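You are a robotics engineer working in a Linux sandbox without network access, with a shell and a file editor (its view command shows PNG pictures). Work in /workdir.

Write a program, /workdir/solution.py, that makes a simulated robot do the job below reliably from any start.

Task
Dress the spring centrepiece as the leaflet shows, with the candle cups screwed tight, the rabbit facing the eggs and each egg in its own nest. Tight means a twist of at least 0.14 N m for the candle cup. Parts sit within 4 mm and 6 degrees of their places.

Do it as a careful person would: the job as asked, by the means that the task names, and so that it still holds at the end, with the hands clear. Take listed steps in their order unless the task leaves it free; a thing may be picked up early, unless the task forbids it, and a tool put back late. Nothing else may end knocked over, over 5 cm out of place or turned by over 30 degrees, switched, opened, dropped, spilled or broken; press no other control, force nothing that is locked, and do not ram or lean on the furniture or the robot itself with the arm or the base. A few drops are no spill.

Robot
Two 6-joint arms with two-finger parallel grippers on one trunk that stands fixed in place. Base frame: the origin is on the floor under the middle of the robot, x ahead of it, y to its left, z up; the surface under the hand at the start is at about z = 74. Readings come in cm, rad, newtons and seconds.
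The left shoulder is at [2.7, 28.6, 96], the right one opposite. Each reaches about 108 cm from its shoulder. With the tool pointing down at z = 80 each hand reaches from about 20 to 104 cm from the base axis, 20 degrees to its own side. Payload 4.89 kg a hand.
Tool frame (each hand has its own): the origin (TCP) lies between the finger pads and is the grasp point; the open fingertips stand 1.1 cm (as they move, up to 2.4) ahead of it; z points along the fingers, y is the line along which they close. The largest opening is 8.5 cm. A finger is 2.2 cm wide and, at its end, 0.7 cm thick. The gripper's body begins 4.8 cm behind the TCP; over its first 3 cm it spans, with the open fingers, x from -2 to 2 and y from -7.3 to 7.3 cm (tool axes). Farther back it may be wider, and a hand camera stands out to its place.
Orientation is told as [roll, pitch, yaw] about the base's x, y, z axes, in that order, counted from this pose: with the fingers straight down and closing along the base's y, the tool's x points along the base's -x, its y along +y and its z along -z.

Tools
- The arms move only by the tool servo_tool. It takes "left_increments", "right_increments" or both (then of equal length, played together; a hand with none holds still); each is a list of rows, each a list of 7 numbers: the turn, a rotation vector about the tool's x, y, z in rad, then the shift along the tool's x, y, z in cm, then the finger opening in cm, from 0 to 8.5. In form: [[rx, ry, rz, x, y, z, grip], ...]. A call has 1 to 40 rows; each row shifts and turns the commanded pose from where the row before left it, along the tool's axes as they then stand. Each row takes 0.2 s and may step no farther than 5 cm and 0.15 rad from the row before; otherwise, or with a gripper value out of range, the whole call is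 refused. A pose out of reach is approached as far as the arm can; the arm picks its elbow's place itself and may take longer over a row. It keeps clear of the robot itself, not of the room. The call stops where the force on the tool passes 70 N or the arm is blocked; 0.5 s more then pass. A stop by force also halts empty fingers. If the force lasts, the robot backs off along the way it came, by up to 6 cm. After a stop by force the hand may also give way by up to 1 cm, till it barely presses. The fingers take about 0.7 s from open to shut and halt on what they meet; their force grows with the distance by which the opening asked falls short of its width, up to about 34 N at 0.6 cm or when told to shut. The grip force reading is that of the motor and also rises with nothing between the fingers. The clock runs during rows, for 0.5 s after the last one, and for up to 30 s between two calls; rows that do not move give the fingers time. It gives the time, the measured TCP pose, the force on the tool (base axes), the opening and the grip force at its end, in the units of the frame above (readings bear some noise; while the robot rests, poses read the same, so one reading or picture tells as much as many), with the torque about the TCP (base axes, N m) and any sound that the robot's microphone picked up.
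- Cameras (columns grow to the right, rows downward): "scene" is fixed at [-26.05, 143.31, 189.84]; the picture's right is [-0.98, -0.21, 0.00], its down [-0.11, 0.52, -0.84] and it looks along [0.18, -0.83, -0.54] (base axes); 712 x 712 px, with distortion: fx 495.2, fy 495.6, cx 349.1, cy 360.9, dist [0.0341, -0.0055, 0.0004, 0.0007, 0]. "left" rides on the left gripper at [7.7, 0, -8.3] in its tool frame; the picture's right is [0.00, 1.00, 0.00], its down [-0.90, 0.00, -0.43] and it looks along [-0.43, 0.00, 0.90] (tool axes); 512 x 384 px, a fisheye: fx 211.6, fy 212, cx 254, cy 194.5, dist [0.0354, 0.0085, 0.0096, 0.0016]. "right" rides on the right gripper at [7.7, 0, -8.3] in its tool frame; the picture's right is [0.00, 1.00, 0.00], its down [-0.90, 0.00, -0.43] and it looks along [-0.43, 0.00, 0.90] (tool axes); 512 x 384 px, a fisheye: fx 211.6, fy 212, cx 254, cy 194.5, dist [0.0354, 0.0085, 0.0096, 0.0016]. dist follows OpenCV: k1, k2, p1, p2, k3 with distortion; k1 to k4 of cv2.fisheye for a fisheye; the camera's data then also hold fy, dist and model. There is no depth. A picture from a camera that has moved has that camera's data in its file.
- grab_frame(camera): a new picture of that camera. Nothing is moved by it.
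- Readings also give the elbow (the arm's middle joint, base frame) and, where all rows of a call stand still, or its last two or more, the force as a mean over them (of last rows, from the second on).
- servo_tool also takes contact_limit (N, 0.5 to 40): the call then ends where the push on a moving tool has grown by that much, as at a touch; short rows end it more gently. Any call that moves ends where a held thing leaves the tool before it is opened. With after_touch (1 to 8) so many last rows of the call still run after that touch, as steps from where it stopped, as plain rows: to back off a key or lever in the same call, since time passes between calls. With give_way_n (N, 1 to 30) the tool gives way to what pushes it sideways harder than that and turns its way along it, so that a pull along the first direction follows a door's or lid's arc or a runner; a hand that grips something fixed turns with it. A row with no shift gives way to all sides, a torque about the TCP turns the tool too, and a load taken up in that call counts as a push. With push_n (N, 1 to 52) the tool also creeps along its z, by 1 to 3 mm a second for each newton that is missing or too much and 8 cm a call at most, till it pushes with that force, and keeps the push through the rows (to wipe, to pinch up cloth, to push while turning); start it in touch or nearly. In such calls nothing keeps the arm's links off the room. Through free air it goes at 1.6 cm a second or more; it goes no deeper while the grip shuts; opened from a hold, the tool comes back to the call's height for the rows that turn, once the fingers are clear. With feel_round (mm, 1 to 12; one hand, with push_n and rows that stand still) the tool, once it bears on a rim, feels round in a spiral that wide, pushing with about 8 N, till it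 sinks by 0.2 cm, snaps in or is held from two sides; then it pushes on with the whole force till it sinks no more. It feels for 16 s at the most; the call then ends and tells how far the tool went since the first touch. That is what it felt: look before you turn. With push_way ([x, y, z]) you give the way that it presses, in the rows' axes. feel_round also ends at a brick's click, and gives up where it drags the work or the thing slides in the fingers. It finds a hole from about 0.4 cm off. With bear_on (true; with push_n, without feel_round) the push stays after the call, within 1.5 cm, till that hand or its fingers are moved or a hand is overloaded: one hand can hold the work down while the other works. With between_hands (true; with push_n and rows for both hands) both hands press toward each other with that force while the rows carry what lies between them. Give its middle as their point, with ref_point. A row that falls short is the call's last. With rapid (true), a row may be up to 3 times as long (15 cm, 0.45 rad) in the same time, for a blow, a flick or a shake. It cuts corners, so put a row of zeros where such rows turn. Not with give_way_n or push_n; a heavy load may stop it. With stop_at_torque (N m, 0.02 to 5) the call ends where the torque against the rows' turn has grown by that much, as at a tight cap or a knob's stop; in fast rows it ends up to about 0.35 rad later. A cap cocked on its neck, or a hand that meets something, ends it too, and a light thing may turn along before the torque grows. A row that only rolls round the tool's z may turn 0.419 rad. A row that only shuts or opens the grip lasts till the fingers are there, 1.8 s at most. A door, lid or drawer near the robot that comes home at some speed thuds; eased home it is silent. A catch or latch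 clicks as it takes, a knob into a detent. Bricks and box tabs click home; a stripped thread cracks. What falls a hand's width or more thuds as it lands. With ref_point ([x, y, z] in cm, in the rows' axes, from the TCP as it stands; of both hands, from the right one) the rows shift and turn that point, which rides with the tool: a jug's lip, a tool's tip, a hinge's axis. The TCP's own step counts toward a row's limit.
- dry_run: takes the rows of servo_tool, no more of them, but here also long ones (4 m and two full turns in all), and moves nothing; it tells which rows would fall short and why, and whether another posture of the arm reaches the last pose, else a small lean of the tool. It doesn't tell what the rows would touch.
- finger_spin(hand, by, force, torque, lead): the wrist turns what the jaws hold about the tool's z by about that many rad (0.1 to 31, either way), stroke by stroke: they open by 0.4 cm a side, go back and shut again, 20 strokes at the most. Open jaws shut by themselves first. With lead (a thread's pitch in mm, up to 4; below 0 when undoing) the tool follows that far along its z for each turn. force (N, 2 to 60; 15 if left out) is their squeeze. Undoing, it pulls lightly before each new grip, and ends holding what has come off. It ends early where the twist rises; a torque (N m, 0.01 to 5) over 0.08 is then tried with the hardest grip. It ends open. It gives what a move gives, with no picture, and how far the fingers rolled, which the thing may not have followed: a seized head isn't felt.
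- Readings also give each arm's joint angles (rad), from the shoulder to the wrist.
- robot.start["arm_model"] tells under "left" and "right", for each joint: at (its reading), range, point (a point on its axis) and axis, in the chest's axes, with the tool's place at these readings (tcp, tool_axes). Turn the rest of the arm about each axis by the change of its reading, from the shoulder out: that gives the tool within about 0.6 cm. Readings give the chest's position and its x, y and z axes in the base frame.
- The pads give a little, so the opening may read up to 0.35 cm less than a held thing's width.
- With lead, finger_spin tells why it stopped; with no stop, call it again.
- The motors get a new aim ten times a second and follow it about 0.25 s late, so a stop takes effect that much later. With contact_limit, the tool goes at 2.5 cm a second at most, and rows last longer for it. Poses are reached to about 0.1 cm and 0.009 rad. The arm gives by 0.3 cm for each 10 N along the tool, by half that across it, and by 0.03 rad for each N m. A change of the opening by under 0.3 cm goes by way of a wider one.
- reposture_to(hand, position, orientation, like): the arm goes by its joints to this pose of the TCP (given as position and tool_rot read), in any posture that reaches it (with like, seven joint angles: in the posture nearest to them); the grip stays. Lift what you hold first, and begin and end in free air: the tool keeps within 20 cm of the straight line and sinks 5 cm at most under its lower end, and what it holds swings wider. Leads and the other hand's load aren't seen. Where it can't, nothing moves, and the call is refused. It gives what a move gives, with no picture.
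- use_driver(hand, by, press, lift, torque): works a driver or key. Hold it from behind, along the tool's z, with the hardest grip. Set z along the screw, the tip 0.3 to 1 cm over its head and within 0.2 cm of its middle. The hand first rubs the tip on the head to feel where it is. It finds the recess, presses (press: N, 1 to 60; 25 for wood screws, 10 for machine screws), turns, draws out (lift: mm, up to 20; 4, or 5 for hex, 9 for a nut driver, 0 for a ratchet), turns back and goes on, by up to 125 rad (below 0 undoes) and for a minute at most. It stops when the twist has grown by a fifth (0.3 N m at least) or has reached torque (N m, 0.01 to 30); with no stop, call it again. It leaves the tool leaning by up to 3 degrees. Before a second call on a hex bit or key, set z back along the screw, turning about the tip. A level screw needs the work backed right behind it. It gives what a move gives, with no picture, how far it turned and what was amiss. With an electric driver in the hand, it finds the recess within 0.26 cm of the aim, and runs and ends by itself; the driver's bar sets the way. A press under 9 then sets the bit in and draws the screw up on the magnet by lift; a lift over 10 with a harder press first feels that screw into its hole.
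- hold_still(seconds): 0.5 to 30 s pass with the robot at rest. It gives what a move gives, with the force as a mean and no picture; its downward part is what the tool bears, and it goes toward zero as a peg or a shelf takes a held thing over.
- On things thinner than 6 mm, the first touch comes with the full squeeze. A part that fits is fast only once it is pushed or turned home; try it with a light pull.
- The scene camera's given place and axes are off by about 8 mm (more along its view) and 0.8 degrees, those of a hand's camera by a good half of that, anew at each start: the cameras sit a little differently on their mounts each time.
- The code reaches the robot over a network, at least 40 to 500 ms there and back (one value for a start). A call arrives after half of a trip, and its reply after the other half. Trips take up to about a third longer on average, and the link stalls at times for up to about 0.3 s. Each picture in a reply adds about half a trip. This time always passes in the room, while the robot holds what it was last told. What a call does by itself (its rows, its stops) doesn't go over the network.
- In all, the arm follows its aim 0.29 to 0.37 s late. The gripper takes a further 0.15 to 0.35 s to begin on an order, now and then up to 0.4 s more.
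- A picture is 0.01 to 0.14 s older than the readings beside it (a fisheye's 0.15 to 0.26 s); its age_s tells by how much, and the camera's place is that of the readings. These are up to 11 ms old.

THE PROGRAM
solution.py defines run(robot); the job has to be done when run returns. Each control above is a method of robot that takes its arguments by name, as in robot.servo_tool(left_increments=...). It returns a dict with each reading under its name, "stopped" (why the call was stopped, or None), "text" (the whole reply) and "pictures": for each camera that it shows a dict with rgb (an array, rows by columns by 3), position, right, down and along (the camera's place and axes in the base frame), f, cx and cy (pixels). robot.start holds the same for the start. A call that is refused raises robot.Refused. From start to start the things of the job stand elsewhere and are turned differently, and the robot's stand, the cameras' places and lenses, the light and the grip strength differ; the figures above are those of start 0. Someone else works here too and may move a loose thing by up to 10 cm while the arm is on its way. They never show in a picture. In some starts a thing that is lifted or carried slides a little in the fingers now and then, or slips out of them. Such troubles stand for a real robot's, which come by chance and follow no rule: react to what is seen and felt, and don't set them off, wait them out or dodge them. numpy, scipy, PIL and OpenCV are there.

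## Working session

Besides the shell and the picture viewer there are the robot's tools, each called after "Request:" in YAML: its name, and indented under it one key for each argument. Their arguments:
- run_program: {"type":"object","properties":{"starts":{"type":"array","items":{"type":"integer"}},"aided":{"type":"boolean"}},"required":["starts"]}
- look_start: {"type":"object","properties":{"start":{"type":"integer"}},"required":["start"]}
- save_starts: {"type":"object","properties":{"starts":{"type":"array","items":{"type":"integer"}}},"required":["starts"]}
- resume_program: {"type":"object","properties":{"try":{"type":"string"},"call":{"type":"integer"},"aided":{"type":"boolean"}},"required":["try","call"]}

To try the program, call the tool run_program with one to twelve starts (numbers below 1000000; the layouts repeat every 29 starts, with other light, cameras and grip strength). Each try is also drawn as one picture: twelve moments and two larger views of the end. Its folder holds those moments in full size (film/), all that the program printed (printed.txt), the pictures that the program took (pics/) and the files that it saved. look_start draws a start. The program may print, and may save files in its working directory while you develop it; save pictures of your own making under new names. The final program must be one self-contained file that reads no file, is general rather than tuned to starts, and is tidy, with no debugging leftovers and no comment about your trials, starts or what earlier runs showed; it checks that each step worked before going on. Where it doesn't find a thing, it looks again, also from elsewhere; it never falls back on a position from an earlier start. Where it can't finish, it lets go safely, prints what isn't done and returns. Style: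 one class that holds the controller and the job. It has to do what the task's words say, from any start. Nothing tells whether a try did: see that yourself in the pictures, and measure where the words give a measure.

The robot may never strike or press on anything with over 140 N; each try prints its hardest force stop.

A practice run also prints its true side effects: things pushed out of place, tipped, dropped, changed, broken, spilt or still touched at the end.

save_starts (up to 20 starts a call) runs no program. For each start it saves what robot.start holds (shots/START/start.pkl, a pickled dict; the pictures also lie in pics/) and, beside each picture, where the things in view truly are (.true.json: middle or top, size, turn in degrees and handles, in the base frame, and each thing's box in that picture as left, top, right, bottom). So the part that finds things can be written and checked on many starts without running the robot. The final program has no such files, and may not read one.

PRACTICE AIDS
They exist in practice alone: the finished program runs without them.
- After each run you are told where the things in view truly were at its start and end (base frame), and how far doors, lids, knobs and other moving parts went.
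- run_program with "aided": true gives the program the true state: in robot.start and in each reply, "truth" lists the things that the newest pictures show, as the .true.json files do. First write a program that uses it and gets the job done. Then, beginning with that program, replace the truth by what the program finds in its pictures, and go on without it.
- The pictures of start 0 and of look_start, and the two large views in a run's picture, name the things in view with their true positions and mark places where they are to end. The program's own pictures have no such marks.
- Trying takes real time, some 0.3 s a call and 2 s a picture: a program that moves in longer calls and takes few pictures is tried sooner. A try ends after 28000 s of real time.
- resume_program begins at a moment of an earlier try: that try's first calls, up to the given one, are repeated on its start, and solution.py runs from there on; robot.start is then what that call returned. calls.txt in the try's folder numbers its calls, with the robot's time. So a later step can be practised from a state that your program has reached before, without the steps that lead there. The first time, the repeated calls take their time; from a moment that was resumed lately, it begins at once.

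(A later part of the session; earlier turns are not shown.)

Request:
run_program:
  starts: [3]

```text
start 3: the program ran to its end; ended at 75 s after 50 calls; force stops 0; side effects: none; picture: runs/014_start3/film.png
truly, at the start (base frame, cm): moss bed middle [73.7, -17.1, 76.0], turned -97.0 degrees; picket fence middle [70.2, 10.6, 78.7], turned -90.0 degrees; picket fence middle [75.7, 10.6, 78.7], turned -90.0 degrees; picket fence middle [81.2, 10.6, 78.7], turned -90.0 degrees; wooden carrot middle [64.5, -41.0, 78.5], turned -90.0 degrees; boxwood ball middle [89.4, -49.3, 75.8], turned -57.0 degrees; wooden carrot middle [69.7, -41.0, 78.5], turned -90.0 degrees; boxwood ball middle [71.2, -51.7, 76.4], turned 3.0 degrees; wooden carrot middle [74.9, -41.0, 78.5], turned -90.0 degrees; boxwood ball middle [64.9, -56.4, 75.8], turned -173.0 degrees; wooden carrot middle [80.1, -41.0, 78.5], turned -90.0 degrees; boxwood ball middle [55.4, -59.2, 75.8], turned 77.0 degrees; wooden egg middle [55.6, -37.4, 76.4], turned -1.0 degrees; wooden egg middle [57.5, -52.1, 76.4], turned 90.0 degrees; wooden egg middle [52.6, -46.1, 76.4], turned 45.0 degrees; wooden egg middle [56.2, -30.3, 76.4], turned -11.0 degrees
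truly, at the end (base frame, cm): moss bed middle [73.7, -17.1, 76.0], turned -97.0 degrees; picket fence middle [70.2, 10.6, 78.7], turned -90.0 degrees; picket fence middle [75.7, 10.6, 78.7], turned -90.0 degrees; picket fence middle [81.2, 10.6, 78.7], turned -90.0 degrees; wooden carrot middle [64.5, -41.0, 78.5], turned -90.0 degrees; boxwood ball middle [89.4, -49.3, 75.8], turned -57.0 degrees; wooden carrot middle [69.7, -41.0, 78.5], turned -90.0 degrees; boxwood ball middle [71.2, -51.7, 76.4], turned 3.0 degrees; wooden carrot middle [74.9, -41.0, 78.5], turned -90.0 degrees; boxwood ball middle [64.9, -56.4, 75.8], turned -173.0 degrees; wooden carrot middle [80.1, -41.0, 78.5], turned -90.0 degrees; boxwood ball middle [55.4, -59.2, 75.8], turned 77.0 degrees; wooden egg middle [55.6, -37.4, 76.4], turned -1.0 degrees; wooden egg middle [57.5, -52.1, 76.4], turned 90.0 degrees; wooden egg middle [52.6, -46.1, 76.4], turned 45.0 degrees; wooden egg middle [56.2, -30.3, 76.4], turned -11.0 degrees
Traceback (most recent call last):
  File "solution.py", line 1566, in run
    try: PREPARE(d); d.run()
                     ~~~~~^^
  File "solution.py", line 1464, in run
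    self.dress()
    ~~~~~~~~~~^^
  File "solution.py", line 1451, in dress
    self.fill(place)
    ~~~~~~~~~^^^^^^^
  File "solution.py", line 1562, in fill
    try: super().fill(place)
         ~~~~~~~~~~~~^^^^^^^
  File "solution.py", line 1429, in fill
    thing = self.choose(place)
  File "solution.py", line 1249, in choose
    puts = [self.rate(None, self.bed @ other.pose) for other in places[:len(loose)]]
            ~~~~~~~~~^^^^^^^^^^^^^^^^^^^^^^^^^^^^^
  File "solution.py", line 1236, in rate
    return rate_grasps(self.arms, self.scene(thing), thing.kind, pose, thing.kind.holds)
                                                     ^^^^^^^^^^
AttributeError: 'NoneType' object has no attribute 'kind'
[50 74] cpu 46 mem 240
```

```bash
cd /workdir && wc -l src/*.py dev/hooks.py && cat dev/mk.sh && cat src/s_job.py
```

```text
  120 src/a_head.py
   26 src/b_shapes.py
  133 src/b_things.py
  170 src/c_cam.py
  133 src/d_fit.py
  113 src/e_find.py
   54 src/f_arm.py
  168 src/g_room.py
  556 src/s_job.py
   99 dev/hooks.py
 1572 total
#!/bin/bash
cd /workdir
if [ "$1" = final ]; then cat src/*.py > solution.py; else cat src/*.py dev/hooks.py $1 > solution.py; fi
python -m py_compile solution.py && wc -l solution.py
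# ---------------------------------------------------------------- the job

# Camera stations of the left hand from the bed's middle (mirrored for the right): ahead, aside, up, yaw and pitch.
WIDE_LOOKS = [(-8, 40, 30, 0, 0), (12, 36, 28, 0, -0.2), (4, 20, 29, -1.57, 0), (-10, 12, 30, 0, 0)]
CLOSE_LOOKS = [(-2, 6, 16, -1.2, 0), (1, 2, 18, 0, 0.2), (-2, -4, 16, 1.2, 0), (-7, 0, 16, 0, -0.4)]
OPEN = 8.5
HOVER = 1.5
SCREWED_DOWN = 2.95
TIGHT = 0.2


class Centrepiece:
    """Drives both arms and dresses the centrepiece. A step that goes wrong raises RuntimeError and is tried again."""

    def __init__(self, robot):
        self.robot = robot
        self.reading = dict(robot.start)
        self.arms = {hand: arm_geometry(robot.start, hand) for hand in HANDS}
        self.aim = {hand: self.tool(hand) for hand in HANDS}
        self.grip = dict.fromkeys(HANDS, OPEN)
        self.mounts = {}
        for hand in HANDS:
            picture = robot.start["pictures"][hand]
            camera = frame(picture["position"], np.transpose([picture[axis] for axis in ("right", "down", "along")]))
            self.mounts[hand] = inv(self.tool(hand)) @ camera
        self.height = 74.0
        self.bed = self.table = self.held = None
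        self.solids = [solid(np.eye(4), [20, -200, 0], [200, 200, self.height + 11])]
        self.leaflet = Record(kind=LEAFLET, pose=None)
        self.things = [Record(kind=kind, pose=None, last=None, views=[], place=None)
                       for kind, count in STOCK for _ in range(count)]
        self.places = [Record(kind=kind, pose=frame([a, b, kind.seat], yawed(yaw)), mouth=kind.mouth, done=False)
                       for kind, a, b, yaw in STEPS]

    # ------------------------------------------------------------ moving

    def tool(self, hand):
        axes = Rotation.from_euler("xyz", self.reading[hand + "_tool_rot"]).as_matrix()
        return frame(self.reading[hand + "_position"], axes @ DOWN)

    def call(self, name, **arguments):
        """Use one of the robot's controls, and draw the remembered aims toward where the hands really are."""
        self.reading.update(getattr(self.robot, name)(**arguments))
        for hand in HANDS:
            aim, tool = self.aim[hand], self.tool(hand)
            trust = 1.0 if gap(aim, tool) > 0.2 or twist(aim, tool) > 0.03 else 0.3
            error = inv(aim) @ tool
            self.aim[hand] = nudged(aim, trust * np.r_[error[:3, 3], turn_vector(error[:3, :3])])
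        if self.held:
            self.held.thing.pose = self.tool(self.held.hand) @ self.held.pose
            if self.reading[self.held.hand + "_width"] < self.held.width - min(1.0, 0.5 * self.held.width):
                thing, self.held = self.held.thing, None
                self.lose(thing)
                raise RuntimeError(f"the {thing.kind.name} slipped out of the fingers")
        return self.reading["stopped"]

    def play(self, hand, poses, **options):
        """Send a hand through these poses; tells why it was stopped, if it was."""
        for first in range(0, len(poses), 40):
            part = poses[first:first + 40]
            steps = [inv(a) @ b for a, b in zip([self.aim[hand]] + part, part)]
            rows = [np.r_[turn_vector(step[:3, :3]), step[:3, 3], self.grip[hand]].tolist() for step in steps]
            self.aim[hand] = part[-1]
            if self.call("servo_tool", **{hand + "_increments": rows}, **options):
                break
        return self.reading["stopped"]

    def line(self, hand, corners, step):
        """Poses from the hand's aim through these corners, with a pause at each so that it isn't cut."""
        poses = []
        for a, b in zip([self.aim[hand]] + corners, corners):
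            if gap(a, b) > 0.01 or twist(a, b) > 0.001:
                poses += poses[-1:] + between(self.arms[hand], a, b, step)
        return poses or corners[-1:]

    def go(self, hand, corners, step=3.0):
        """Move through free air, and make sure of having arrived."""
        stopped = self.play(hand, self.line(hand, corners, step))
        if stopped or gap(self.tool(hand), corners[-1]) > 1.0:
            raise RuntimeError(f"the {hand} hand didn't get where it was sent ({stopped or 'it fell short'})")

    def set_grip(self, hand, opening):
        self.grip[hand] = float(opening)
        self.play(hand, [self.aim[hand]])

    def known(self, without=None):
        return [thing for thing in [self.leaflet] + self.things if thing.pose is not None and thing is not without]

    def scene(self, without=None):
        bed = [] if self.bed is None else [solid(self.bed, BED.corners.min(0), BED.corners.max(0))]
        return Record(tree=cKDTree(np.vstack([as_blockers(self.known(without))[:, :3], -UP])), solids=self.solids + bed)

    def bulk(self, hand):
        """Spheres for a hand and for what it holds, in its tool frame."""
        if self.held and self.held.hand == hand:
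            cloud = carried(self.held.pose, self.held.thing.kind.cloud[::2])
            return np.vstack([hand_spheres(self.held.width), np.c_[cloud, np.zeros(len(cloud))]])
        return hand_spheres(max(self.grip[hand], self.reading[hand + "_width"]))

    def body(self, hand, poses=None):
        """Spheres for a whole arm at these tool poses, or as it stands."""
        return arm_spheres(self.arms[hand], np.array([self.aim[hand]] if poses is None else poses), self.bulk(hand))

    def route(self, hand, target, others=NOTHING):
        carrying = self.held and self.held.hand == hand
        return find_route(self.arms[hand], self.scene(self.held.thing if carrying else None), self.bulk(hand),
                          self.aim[hand], target, 1.8 if carrying else 3.0, others)

    def travel(self, hand, target, then=()):
        """Go to a pose clear of everything; the other hand makes way, also for the poses that are to follow."""
        other = OTHER[hand]
        busy = self.held and self.held.hand == other
        corners = self.route(hand, target, self.body(other) if busy else NOTHING)
        if corners is None:
            raise RuntimeError(f"no free way for the {hand} hand")
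        if not busy:
            self.make_way(other, self.body(hand, self.line(hand, corners, 4.0) + list(then)))
        self.go(hand, corners, 2.2 if self.held and not busy else 3.5)

    def make_way(self, hand, spheres):
        """Take a hand out of the way of these spheres, no farther than needed."""
        if apart(self.body(hand), spheres)[0] > 4:
            return
        side, scene = SIDE[hand], self.scene()
        spots = [shifted(self.aim[hand], [-back, side * out, up]) for back, out, up in block([0, 10], [12, 24], [4, 12])]
        spots += [pointing([x, side * y, 108]) for x, y in ((40, 45), (40, 60), (26, 68))]
        for spot in sorted(spots, key=lambda spot: gap(spot, self.aim[hand])):
            body = self.body(hand, [spot])
            if posture(self.arms[hand], spot).fine and room(scene, body)[0] > 3 and apart(body, spheres)[0] > 5:
                corners = self.route(hand, spot, self.body(OTHER[hand]))
                if corners:
                    return self.go(hand, corners, 3.5)
        raise RuntimeError(f"the {hand} hand can't make way")

    # ------------------------------------------------------------ looking

    def look(self, *hands):
        self.call("hold_still", seconds=0.5)
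        grippers = {hand: (self.tool(hand), self.reading[hand + "_width"]) for hand in HANDS}
        return [make_view(self.robot.grab_frame(camera=hand)["pictures"][hand], hand, self.mounts[hand], grippers)
                for hand in hands]

    def tour(self, stations, offset=0.0):
        """Pictures by each hand from these stations round the bed."""
        views = []
        for hand in HANDS:
            self.grip[hand], side = OPEN, SIDE[hand]
            for ahead, aside, up, yaw, pitch in stations:
                place = self.bed[:3, 3] + [ahead - abs(offset), side * (aside + offset), up]
                self.travel(hand, within_reach(self.arms[hand], pointing(place, side * yaw, pitch)))
                views += self.look(hand)
        return views

    def spot_bed(self):
        """Find the bed in the first pictures, or else from other places."""
        grippers = {hand: (self.tool(hand), OPEN) for hand in HANDS}
        views = [make_view(self.robot.start["pictures"][hand], hand, self.mounts[hand], grippers) for hand in HANDS]
        for x, y, hand in itertools.product((55, 68), (12, -5), HANDS):
            sightings = [rings for rings in (find_bed(view, self.height) for view in views) if rings]
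            if sightings:
                return max(sightings, key=lambda rings: len(rings.numbers)).bed
            self.travel(hand, pointing([x, SIDE[hand] * y, self.height + 31]))
            views = self.look(hand)
        raise RuntimeError("the bed wasn't found")

    def get_bearings(self):
        """Calibrate both cameras on the bed, then find the table, the leaflet and all that lies about."""
        self.bed = self.spot_bed()
        self.leaflet.pose = frame(self.bed[:3, 3] + [12, 0, 0])
        views = self.tour(WIDE_LOOKS + CLOSE_LOOKS)
        for offset in (2.0, -2.0, None):
            for reach, sweep in ((2.1, 0.036), (0.45, 0.0)):
                self.mounts, self.bed, counts = calibrate(views, self.mounts, self.bed, reach, sweep)
                views = [make_view(view.picture, view.hand, self.mounts[view.hand], view.grippers) for view in views]
            if min(counts) >= 30:
                break
            if offset is None:
                raise RuntimeError("the cameras don't show the bed's rings well enough")
            views += self.tour(CLOSE_LOOKS, offset)
        self.height = self.bed[2, 3]
        views = [view for view in views if view.tool[2, 3] > self.height + 22]
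        self.table = find_table(views, self.height)
        if self.table is None:
            raise RuntimeError("the table wasn't found")
        self.leaflet.pose = find_leaflet(views, self.bed).pose
        self.find_missing(views, fallen=False)
        self.solids = furniture(self.table) + racks(self.known(), self.height)
        if any(thing.pose is None for thing in self.things if thing.kind.holds):
            self.find_missing(self.tour(WIDE_LOOKS, 5.0), fallen=True)
            self.solids = furniture(self.table) + racks(self.known(), self.height)

    def find_missing(self, views, fallen, near=None):
        """Search these pictures for the things whose whereabouts aren't known, over the table or near a point."""
        (front, right, _), (back, left, _) = self.table
        spots = block(np.arange(front, back, 0.7), np.arange(right, left, 0.7), self.height + np.arange(1, 7.5))
        behind = carried(inv(self.leaflet.pose), spots)
        spots = spots[(behind[:, 0] < -1) | (np.abs(behind[:, 1]) > 22)]
        if near is not None:
            spots = spots[np.linalg.norm((spots - near)[:, :2], axis=1) < 20]
        on_bed = (np.abs(carried(inv(self.bed), spots)[:, :2]) < [11, 19]).all(1)
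        for region in (spots[~on_bed], spots[on_bed & fallen & (spots[:, 2] > self.height + BED_TOP)]):
            proof = evidence(views, region) if len(region) else None
            for kind, _ in STOCK:
                missing = [thing for thing in self.things if thing.kind is kind and thing.pose is None]
                if missing and proof:
                    colour = proof(lambda view: likeness(view, kind.tints[:1]) * over_table(view, self.table, self.leaflet.pose))
                    fits = search(kind, len(missing), fallen or kind is BALL, views, region, colour / 255, self.height,
                                  self.known())
                    for thing, found in zip(missing, fits):
                        thing.pose, thing.views = found.pose, found.views[:2]

    def lose(self, thing):
        """Note that a thing isn't where it was thought to be."""
        if thing.place:
            thing.place.done = False
        thing.last, thing.pose, thing.place = carried(thing.pose, thing.kind.core), None, None

    def look_round(self, point, count=3):
        """Pictures of a point from above, each from as far from the others as the hands can get."""
        scene, options, views = self.scene(), [], []
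        for hand in HANDS:
            self.grip[hand] = OPEN
            poses = outlooks(self.mounts[hand], point, (0.95, 1.2), (28,))
            poses = poses[posture(self.arms[hand], poses).fine]
            options += [(hand, pose) for pose in poses[room(scene, self.body(hand, poses)) > 3]] if len(poses) else []
        for _ in range(min(count, len(options))):
            hand, pose = max(options, key=lambda option: min(
                [25] + [gap(option[1] @ self.mounts[option[0]], view.pose) for view in views])
                - 0.15 * gap(option[1], self.aim[option[0]]) - 2 * twist(option[1], self.aim[option[0]]))
            self.travel(hand, pose)
            views += self.look(hand)
        return views

    def look_for(self, thing):
        """Search for a thing round the spot where it was last, and then all over the table."""
        if thing.last is not None:
            point = np.r_[thing.last[:2], self.height + 3]
            self.find_missing(self.look_round(point), True, point)
        for offset in (0.0, 7.0):
            if thing.pose is None:
                self.find_missing(self.tour(WIDE_LOOKS, offset), True)
        if thing.pose is None:
            raise RuntimeError(f"the {thing.kind.name} wasn't found")

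    def watch(self, hand, then):
        """Bring a hand's camera to where it sees the thing that the other one holds, from another side."""
        thing, holder = self.held.thing, OTHER[hand]
        self.grip[hand] = OPEN
        point = carried(thing.pose, thing.kind.middle * 0.7)
        poses = np.concatenate([[self.aim[hand]], outlooks(self.mounts[hand], point, (0.55, 0.75, 0.95), (25, 31))])
        poses = poses[posture(self.arms[hand], poses).fine]
        body, holding = self.body(hand, poses), self.body(holder, [self.aim[holder], *then])
        poses = poses[(room(self.scene(thing), body) > 3) & (apart(body, holding) > 4)]
        blockers = np.vstack([as_blockers(self.known(thing)), posed(self.aim[holder], hand_spheres(self.held.width))])
        points = carried(thing.pose, thing.kind.cloud[::4])
        own = unit(point - (self.aim[holder] @ self.mounts[holder])[:3, 3])

        def drawback(pose):
            camera = pose @ self.mounts[hand]
            sight, distance = unit(point - camera[:3, 3]), np.linalg.norm(point - camera[:3, 3])
< truncated lines 277-296 >
...))

    def move_bed(self, pose):
        for thing in self.things:
            if thing.place:
                thing.pose = pose @ inv(self.bed) @ thing.pose
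        self.bed = pose

    def fit_held(self, views):
        """See how the held thing really sits in the fingers."""
        thing, tool = self.held.thing, self.tool(self.held.hand)
        kind, blockers = thing.kind, as_blockers(self.known(thing))
        fitted = lambda pose, tilting: fit(kind, pose, views, [0.6, 0.3, 0.6] + [tilting] * 3, blockers, axes=tool[:3, :3])
        found = fitted(thing.pose, 0.15)
        if found.score < 0.55:
            slid = [shifted(nudged(tool, [0, 0, 0, 0, angle, 0]) @ self.held.pose, -down * UP)
                    for angle in (-0.6, -0.4, -0.2, 0, 0.2, 0.4, 0.6) for down in (0, 0.9)]
            found = max([found] + [fitted(pose, 0.15) for pose in slid], key=lambda found: found.merit)
        if twist(aligned(kind, found.pose, thing.pose), found.pose) < kind.wobble:
            found = fitted(thing.pose, 0.002)
        if found.score > 0.4:
            thing.pose, self.held.pose = found.pose, inv(tool) @ found.pose
        return found

    def inspect(self, thing, place, views):
        """Whether the pictures show the thing sitting in this place; if not, note where it is."""
        kind, goal = thing.kind, self.bed @ place.pose
        found = fit(kind, goal, views, [1, 1, 0.5, 0.1, 0.1, 0.2], as_blockers(self.known(thing)), self.height + place.mouth)
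        ideal = aligned(kind, found.pose, goal)
        off = np.linalg.norm(carried(found.pose, kind.core) - carried(ideal, kind.core))
        good = found.score > 0.45 and off < 0.36 and twist(found.pose, ideal) < 0.06 + kind.wobble
        thing.pose, thing.views = goal if good else found.pose, views[:2]
        if found.score <= 0.45:
            self.lose(thing)
        return good

    # ------------------------------------------------------------ planning

    def rate(self, thing, pose):
        return rate_grasps(self.arms, self.scene(thing), thing.kind, pose, thing.kind.holds)

    def choose(self, place):
        """The thing for this place that leaves the easiest work for the other places of its kind."""
        loose = [thing for thing in self.things if thing.kind is place.kind and not thing.place]
        if all(thing.pose is None for thing in loose):
            self.look_for(loose[0])
        loose = [thing for thing in loose if thing.pose is not None]
        nearest = min(loose, key=lambda thing: gap(thing.pose, self.bed @ place.pose))
        if len(loose) == 1 or gap(nearest.pose, self.bed @ place.pose) < 3:
            return nearest
        places = [place] + [other for other in self.places if other.kind is place.kind and not other.done and other is not place]
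        picks = [self.rate(thing, thing.pose) for thing in loose]
        puts = [self.rate(None, self.bed @ other.pose) for other in places[:len(loose)]]
        least = lambda rated: min([grasp.cost for grasp in rated.values()], default=100)
        costs = np.array([[min(match_grasps(place.kind, pick, put).cost, least(pick) + least(put) + 7) for pick in picks]
                          for put in puts])
        costs[0] *= 1.2
        return loose[linear_sum_assignment(costs)[1][0]]

    def resting_places(self, thing):
        """For each of some free spots, nearest first: the ways to put a thing down there for a while."""
        kind = thing.kind
        if kind is FENCE:
            yield [place for place in self.places if place.kind is kind and not place.done]
            return
        (front, right, _), (back, left, _) = self.table
        spots = block(np.arange(front + 8, back - 8, 2), np.arange(right + 8, left - 8, 2), [self.height + 2])
        scene = self.scene(thing)
        scene.solids = scene.solids[1:]
        free = room(scene, np.c_[spots, np.zeros(len(spots))][:, None], enough=10.0)
        way = np.linalg.norm(spots - thing.pose[:3, 3], axis=1) + 0.7 * np.linalg.norm(spots - self.bed[:3, 3], axis=1)
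        cost = np.where(free > kind.radius + 1, way + 1.5 * (10 - free) ** 2, np.inf)
        rest = kind.rests[0] if kind.racked else np.eye(3)
        for _ in range(8):
            if cost.min() == np.inf:
                return
            spot, places = spots[cost.argmin()], []
            cost[np.linalg.norm(spots - spot, axis=1) < 9] = np.inf
            for yaw in np.arange(8 if kind.racked or kind.turns == 1 else 1) * np.pi / 4:
                axes = yawed(yaw) @ rest
                pose = frame([*(spot - axes @ kind.middle)[:2], self.height - (kind.corners @ axes[2]).min()], axes)
                places.append(Record(kind=kind, pose=inv(self.bed) @ pose, mouth=pose[2, 3] - self.height))
            yield places

    def plan(self, thing, place):
        """How to take a thing to its place: in one go, or first to a spot from which it can be taken better."""
        picks, puts = self.rate(thing, thing.pose), self.rate(thing, self.bed @ place.pose)
        best = match_grasps(thing.kind, picks, puts)
        best.place = place
        if best.cost > 7.5 and picks and puts:
            for number, rests in enumerate(self.resting_places(thing)):
                for rest in rests:
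                    rated = self.rate(thing, self.bed @ rest.pose)
                    first = match_grasps(thing.kind, picks, rated)
                    first.place, first.cost = rest, first.cost + match_grasps(thing.kind, rated, puts).cost + 1.5
                    best = first if first.cost < best.cost else best
                if number >= 1 and best.cost < 14:
                    break
        if best.cost == np.inf:
            raise RuntimeError(f"no grasp takes the {thing.kind.name} to its place")
        return best

    # ------------------------------------------------------------ handling

    def approach(self, thing, plan):
        """Bring the hand before a thing and look: the tool pose for the grasp, or None if it needs a new plan."""
        hand, kind, before = plan.hand, thing.kind, thing.pose
        self.grip[hand] = min(OPEN, plan.hold.opening + np.clip(plan.pick.room - 0.6, 0, 1.0))
        self.travel(hand, backed(plan.pick.tool, 7), [plan.pick.tool])
        views, blockers = self.look(hand), as_blockers(self.known(thing))
        found = refit(kind, before, views, self.height, blockers)
        if found.score < 0.45 or np.linalg.norm(carried(found.pose, kind.core) - carried(before, kind.core)) > 1.0:
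            self.lose(thing)
            self.look_for(thing)
            return None
        both = refit(kind, found.pose, views + thing.views, self.height, blockers, 0.3)
        thing.pose = both.pose if both.score > found.score - 0.15 else found.pose
        tool = aligned(kind, before, thing.pose) @ inv(before) @ plan.pick.tool
        return tool if gap(tool, plan.pick.tool) < 0.3 + 0.5 * max(plan.pick.room, 0) else None

    def pick(self, thing, plan, tool):
        """Go down over a thing, shut the fingers and make sure by their opening that they hold it."""
        hand, hold, opening = plan.hand, plan.hold, self.grip[plan.hand]
        self.play(hand, self.line(hand, [backed(tool, 6), tool], 0.5), contact_limit=6)
        if gap(self.tool(hand), tool) < 0.45:
            self.set_grip(hand, 0)
            width = self.reading[hand + "_width"]
            if abs(width - hold.width) < 0.35 + 0.15 * hold.width:
                pose = inv(self.tool(hand)) @ thing.pose
                pose[1, 3] -= carried(pose, hold.point)[1]
                origin = Record(kind=thing.kind, pose=inv(self.bed) @ thing.pose,
                                mouth=thing.pose[2, 3] - self.height + 2 * bool(thing.kind.racked and lean(thing.pose) < 0.15))
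                self.held = Record(hand=hand, thing=thing, pose=pose, width=width, opening=hold.opening, origin=origin)
                return self.go(hand, [shifted(self.aim[hand], 2.2 * UP)], 0.6)
            self.set_grip(hand, opening)
        self.go(hand, [backed(self.aim[hand], 7)], 1.5)
        hold.cost += 2
        raise RuntimeError(f"the fingers missed the {thing.kind.name}")

    def rate_held(self, place):
        """The best tool pose that puts the held thing in this place, as it now sits in the fingers."""
        held = self.held
        hold = Record(tool=inv(held.pose), opening=held.opening, cost=0.0)
        rated = rate_grasps({held.hand: self.arms[held.hand]}, self.scene(held.thing), place.kind, self.bed @ place.pose, [hold])
        return rated.get((held.hand, 0))

    def lower(self, place, tool, feel):
        """Let the held thing down into its place by touch; tells whether it went in."""
        hand, thing = self.held.hand, self.held.thing
        depth = place.mouth - place.pose[2, 3]
        high = lambda: thing.pose[2, 3] - self.height - place.pose[2, 3]
        press = lambda **options: self.play(hand, [self.aim[hand]] * 4, push_n=8, push_way=(-self.aim[hand][2, :3]).tolist(),
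                                            **options)
        self.play(hand, self.line(hand, [shifted(tool, UP * (depth + 0.8)), shifted(tool, -0.3 * UP)], 0.3), contact_limit=4)
        if high() > max(0.3, depth - 0.45) and feel and high() < depth + 0.4:
            press(feel_round=3)
        if 0.3 < high() < depth - 0.45:
            press(give_way_n=2)
        return high() < max(0.35, depth - 0.6) if depth else high() < 0.8

    def put(self, place, grasp):
        """Carry the held thing over a place, look at it there with both cameras, set it in and let go."""
        hand, thing = self.held.hand, self.held.thing
        rise = UP * (place.mouth - place.pose[2, 3] + HOVER)
        tool, touches = grasp.tool, 0
        self.travel(hand, shifted(tool, rise), [tool, backed(tool, 7)])
        self.watch(OTHER[hand], [tool, backed(tool, 7)])
        for _ in range(6):
            views = self.look(*HANDS)
            self.follow_bed(views)
            self.fit_held(views)
            before, tool = tool, aligned(thing.kind, thing.pose, self.bed @ place.pose) @ inv(self.held.pose)
            if gap(tool, before) > 0.8 or twist(tool, before) > 0.12:
                grasp = self.rate_held(place)
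                if grasp is None:
                    raise RuntimeError(f"the {thing.kind.name} has slid too far in the fingers")
                tool = grasp.tool
                self.travel(hand, shifted(tool, rise), [tool, backed(tool, 7)])
                self.watch(OTHER[hand], [tool, backed(tool, 7)])
            elif self.lower(place, tool, feel=touches > 0):
                return self.release(grasp.room)
            else:
                touches += 1
                self.go(hand, [shifted(tool, rise)], 0.6)
        raise RuntimeError(f"the {thing.kind.name} didn't go into its place")

    def release(self, spare):
        held, self.held = self.held, None
        self.set_grip(held.hand, min(OPEN, held.opening + np.clip(spare - 0.6, 0, 1.0)))
        self.go(held.hand, [backed(self.aim[held.hand], 7)], 1.2)

    def set_down(self):
        """Get rid of the held thing gently: back where it was, on a free spot, or else on whatever is beneath it."""
        thing, hand = self.held.thing, self.held.hand
        try:
            for place in itertools.chain([self.held.origin], *self.resting_places(thing)):
                grasp = self.rate_held(place)
                if grasp:
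                    return self.put(place, grasp)
        except (RuntimeError, self.robot.Refused) as trouble:
            print(f"{trouble}.")
        if self.held:
            foot = carried(thing.pose, thing.kind.corners)[:, 2].min()
            self.play(hand, self.line(hand, [shifted(self.aim[hand], UP * (self.height - foot))], 0.4), contact_limit=4)
            self.release(0.0)
            self.lose(thing)

    def tighten(self, thing, place):
        """Screw a cup down on its stud until the twist at the wrist shows that it is tight."""
        goal = self.bed @ place.pose
        rated = rate_grasps(self.arms, self.scene(thing), CUP, goal, [hold for hold in CUP.holds if hold.tool[2, 2] < -0.999][:1])
        if not rated:
            raise RuntimeError("no hand reaches the candle cup from straight above")
        (hand, _), grasp = min(rated.items(), key=lambda item: item[1].cost + 0.02 * gap(item[1].tool, self.aim[item[0][0]]))
        self.grip[hand] = 6.5
        self.travel(hand, backed(grasp.tool, 5), [nudged(grasp.tool, [0, 0, 0, 0, 0, k * np.pi / 4]) for k in range(8)])
        self.play(hand, self.line(hand, [grasp.tool], 0.5), contact_limit=6)
        rolled, tight = 0.0, False
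        for _ in range(3):
            stopped = self.call("finger_spin", hand=hand, by=24, force=15, torque=TIGHT, lead=1.2)
            rolled += self.reading["fingers rolled"]
            tight = "torque" in (stopped or "")
            if tight:
                break
        self.grip[hand] = 6.5
        self.go(hand, [shifted(self.aim[hand], 7 * UP)], 1.2)
        place.pose = shifted(place.pose, UP * (SCREWED_DOWN - place.pose[2, 3]))
        if not (tight and self.inspect(thing, place, self.look(*HANDS))):
            raise RuntimeError("the candle cup didn't screw down tight")

    def fill(self, place):
        """One attempt to bring the right thing a step nearer to its place."""
        thing = self.choose(place)
        plan = self.plan(thing, place)
        tool = self.approach(thing, plan)
        if tool is None:
            return
        self.pick(thing, plan, tool)
        self.put(plan.place, plan.put)
        views = self.look(*HANDS)
        if plan.place is not place:
            thing.pose, thing.views = refit(thing.kind, thing.pose, views, self.height, as_blockers(self.known(thing))).pose, views
        elif not self.inspect(thing, place, views):
            raise RuntimeError(f"the {thing.kind.name} doesn't sit right")
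        else:
            if thing.kind is CUP:
                self.tighten(thing, place)
            thing.place, place.done = place, True

    def dress(self):
        for place in self.places:
            for _ in range(8):
                if not place.done:
                    try:
                        self.fill(place)
                    except (RuntimeError, self.robot.Refused) as trouble:
                        print(f"{trouble}.")
                        if self.held:
                            self.set_down()

    def clear_hands(self):
        for hand in HANDS:
            self.travel(hand, pointing([42, SIDE[hand] * 42, 108]))

    def run(self):
        try:
            self.get_bearings()
            self.dress()
            self.clear_hands()
        except (RuntimeError, self.robot.Refused) as trouble:
            print(f"{trouble}.")
        left = [place.kind.name for place in self.places if not place.done]
        print("Not done: " + ", ".join(left) + "." if left else "The centrepiece is dressed.")


def run(robot):
    Centrepiece(robot).run()
```

```bash
cd /workdir && cat runs/014_start3/log.txt; ls runs/014_start3; cat dev/hooks.py
```

```text
[50 74] bed [ 73.69 -17.08  74.01] -7.01 missing [] cpu 45
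[50 74] TROUBLE AttributeError("'NoneType' object has no attribute 'kind'")
Traceback (most recent call last):
  File "solution.py", line 1566, in run
    try: PREPARE(d); d.run()
                     ~~~~~^^
  File "solution.py", line 1464, in run
    self.dress()
    ~~~~~~~~~~^^
  File "solution.py", line 1451, in dress
    self.fill(place)
    ~~~~~~~~~^^^^^^^
  File "solution.py", line 1562, in fill
    try: super().fill(place)
         ~~~~~~~~~~~~^^^^^^^
  File "solution.py", line 1429, in fill
    thing = self.choose(place)
  File "solution.py", line 1249, in choose
    puts = [self.rate(None, self.bed @ other.pose) for other in places[:len(loose)]]
            ~~~~~~~~~^^^^^^^^^^^^^^^^^^^^^^^^^^^^^
  File "solution.py", line 1236, in rate
    return rate_grasps(self.arms, self.scene(thing), thing.kind, pose, thing.kind.holds)
                                                     ^^^^^^^^^^
AttributeError: 'NoneType' object has no attribute 'kind'

calls.txt
film
film.png
log.txt
pics
printed.txt
records.pkl
sheet0.jpg
solution.py


# ================================================================ development only
import pickle, time, traceback, resource
np.set_printoptions(precision=2, suppress=True, linewidth=200)
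_log = open('log.txt', 'w'); _crops = []; _records = []
def say(*a): print(*a, file=_log, flush=True)
def _crop(v, kind, pose, label, size=150):
    c=carried(pose,kind.middle); e=v.pose[:3,3]; l=unit(c-e); half=kind.radius+1.2
    r=unit(np.cross(l,UP+[.01,0,0])); dn=np.cross(l,r)
    g=grid(*[np.linspace(-half,half,size)]*2); im=np.ascontiguousarray(sample(v.rgb,project(v,c+g[...,:1]*dn+g[...,1:]*r)))
    pts,n=outline(kind,pose,e,.3); q=e+(pts-e)*(np.linalg.norm(c-e)/((pts-e)@l))[:,None]-c
    for a in q: cv2.circle(im,(int(round((a@r/half+1)*(size-1)/2)),int(round((a@dn/half+1)*(size-1)/2))),0,(0,255,255),-1)
    cv2.putText(im,label,(1,10),0,.36,(255,255,0),1); _crops.append(im)
def _sheet():
    for k in range(0,len(_crops),70):
        ims=_crops[k:k+70]
        while len(ims)%10: ims.append(ims[0]*0)
        cv2.imwrite(f'sheet{k//70}.jpg',np.vstack([np.hstack(ims[i:i+10]) for i in range(0,len(ims),10)])[...,::-1])
    pickle.dump(_records,open('records.pkl','wb'))
_fit=fit; _last=[None]
def fit(*a,**k):
    _last[0]=_fit(*a,**k); return _last[0]
def _err(kind,pose,goal):
    i=aligned(kind,pose,goal); return '%s %s'%(carried(pose,kind.core)-carried(i,kind.core),np.round(np.degrees(turn_vector(pose[:3,:3]@i[:3,:3].T)),1))
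class Dev(Centrepiece):
    n=0
    def at(self): return '[%d %.0f]'%(self.n,self.reading['t'])
    def call(self,name,**k):
        self.n+=1
        try: return super().call(name,**k)
        except self.robot.Refused as e: say(self.at(),'REFUSED',name,e); raise
        finally:
            r=self.reading; o={a:b for a,b in k.items() if 'incr' not in a and a not in('seconds','push_way')}
            h=k.get('hand') or ('left' if 'left_increments' in k else 'right')
            snd=[l for l in r.get('text','').split('\n') if 'sound' in l.lower() or 'heard' in l.lower()]
            if (r['stopped'] and (not o or 'push' not in r['stopped'] or 'push_n' in o)) or name=='finger_spin' or 'push_n' in o or snd:
                say(self.at(),'  ',name,h,o,r['stopped'],r[h+'_wrist_force'],r[h+'_width'],r.get('fingers rolled') if name=='finger_spin' else '',self.tool(h)[:3,3],snd or '')
    def look(self,*hands):
        vs=super().look(*hands)
        for v in vs:
            self.n+=1; v.n=self.n
            _records.append(dict(n=self.n,hand=v.hand,pose=v.pose,grippers=v.grippers,bed=self.bed,mount=self.mounts[v.hand],things=[(t.kind.name,t.pose) for t in self.known()],held=self.held and self.held.thing.kind.name))
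        return vs
    def get_bearings(self):
        super().get_bearings()
        say(self.at(),'bed',self.bed[:3,3],'%.2f'%np.degrees(heading(self.bed)),'missing',[t.kind.name for t in self.things if t.pose is None],'cpu %.0f'%time.process_time())
        for t in self.things:
            if t.pose is not None: _crop(t.views[0],t.kind,t.pose,t.kind.name)
    def find_missing(self,views,fallen,near=None):
        m=[t for t in self.things if t.pose is None]; super().find_missing(views,fallen,near)
        if fallen:
            for t in m:
                say(self.at(),'SEARCH',t.kind.name,t.last,None if t.pose is None else (carried(t.pose,t.kind.core),round(np.degrees(lean(t.pose)))))
                if t.pose is not None: _crop(t.views[0],t.kind,t.pose,'%d found'%self.n)
    def plan(self,thing,place):
        p=super().plan(thing,place); tl=lambda T:np.degrees(np.arccos(min(1,-T[2,2])))
        say(self.at(),'PLAN',thing.kind.name,thing.pose[:3,3],'lean %.0f'%np.degrees(lean(thing.pose)),p.hand,'RELAY' if p.place is not place else '',p.place.pose[:3,3],'cost %.1f tilt %.0f %.0f room %.1f %.1f'%(p.cost,tl(p.pick.tool),tl(p.put.tool),p.pick.room,p.put.room),'cpu %.0f'%time.process_time())
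        return p
    def approach(self,thing,plan):
        b=thing.pose; look=self.look; seen=[]
        self.look=lambda *h:(seen.extend(look(*h)),seen[-len(h):])[1]
        try: r=super().approach(thing,plan)
        finally: del self.look
        say(self.at(),'  near %.2f'%_last[0].score,None if thing.pose is None else _err(thing.kind,thing.pose,b),'' if r is not None else 'AGAIN')
        _crop(seen[0],thing.kind,thing.pose if len(seen)==1 else b,'%d near'%seen[0].n)
        return r
    def pick(self,thing,plan,tool):
        super().pick(thing,plan,tool); say(self.at(),'  width',self.held.width,self.reading[plan.hand+'_width'])
    def follow_bed(self,views):
        b=self.bed; super().follow_bed(views); f=_fit(BED,self.bed,views,[2,2,.001,.001,.001,.1],as_blockers(self.known()))
        self.note='bed %s outline %.2f/%.1f %s'%((inv(b)@self.bed)[:2,3],f.score,f.shown,(inv(self.bed)@f.pose)[:2,3])
    def fit_held(self,views):
        t=self.held.thing; b=t.pose; f=super().fit_held(views)
        say(self.at(),'  held %.2f/%.1f'%(f.score,f.shown),_err(t.kind,t.pose,b),self.note)
        for v in views: _crop(v,t.kind,t.pose,'%d held %.2f'%(v.n,f.score))
        return f
    def lower(self,place,tool,feel):
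        t=self.held.thing; h=self.held.hand; r=super().lower(place,tool,feel)
        say(self.at(),'  lower',r if r else 'FAILED',(inv(self.bed)@t.pose)[:3,3]-place.pose[:3,3],self.reading[h+'_wrist_force'])
        return r
    def inspect(self,thing,place,views):
        r=super().inspect(thing,place,views); f=_last[0]
        say(self.at(),'  inspect',r if r else 'FAILED','%.2f/%.1f'%(f.score,f.shown),_err(thing.kind,f.pose,self.bed@place.pose))
        for v in views[:2]: _crop(v,thing.kind,f.pose,'%d in %.2f'%(getattr(v,'n',0),f.score))
        return r
    def fill(self,place):
        if LIMIT and self.n>LIMIT: raise KeyboardInterrupt
        try: super().fill(place)
        except Exception as e: say(self.at(),'TROUBLE',repr(e)); raise
def run(robot):
    d=Dev(robot)
    try: PREPARE(d); d.run()
    except KeyboardInterrupt: print('limit')
    except Exception: traceback.print_exc(); say(traceback.format_exc())
    finally:
        _sheet(); print(d.at(),'cpu %.0f mem %d'%(time.process_time(),resource.getrusage(0).ru_maxrss/1024))
LIMIT=900
PREPARE=lambda d:None
```

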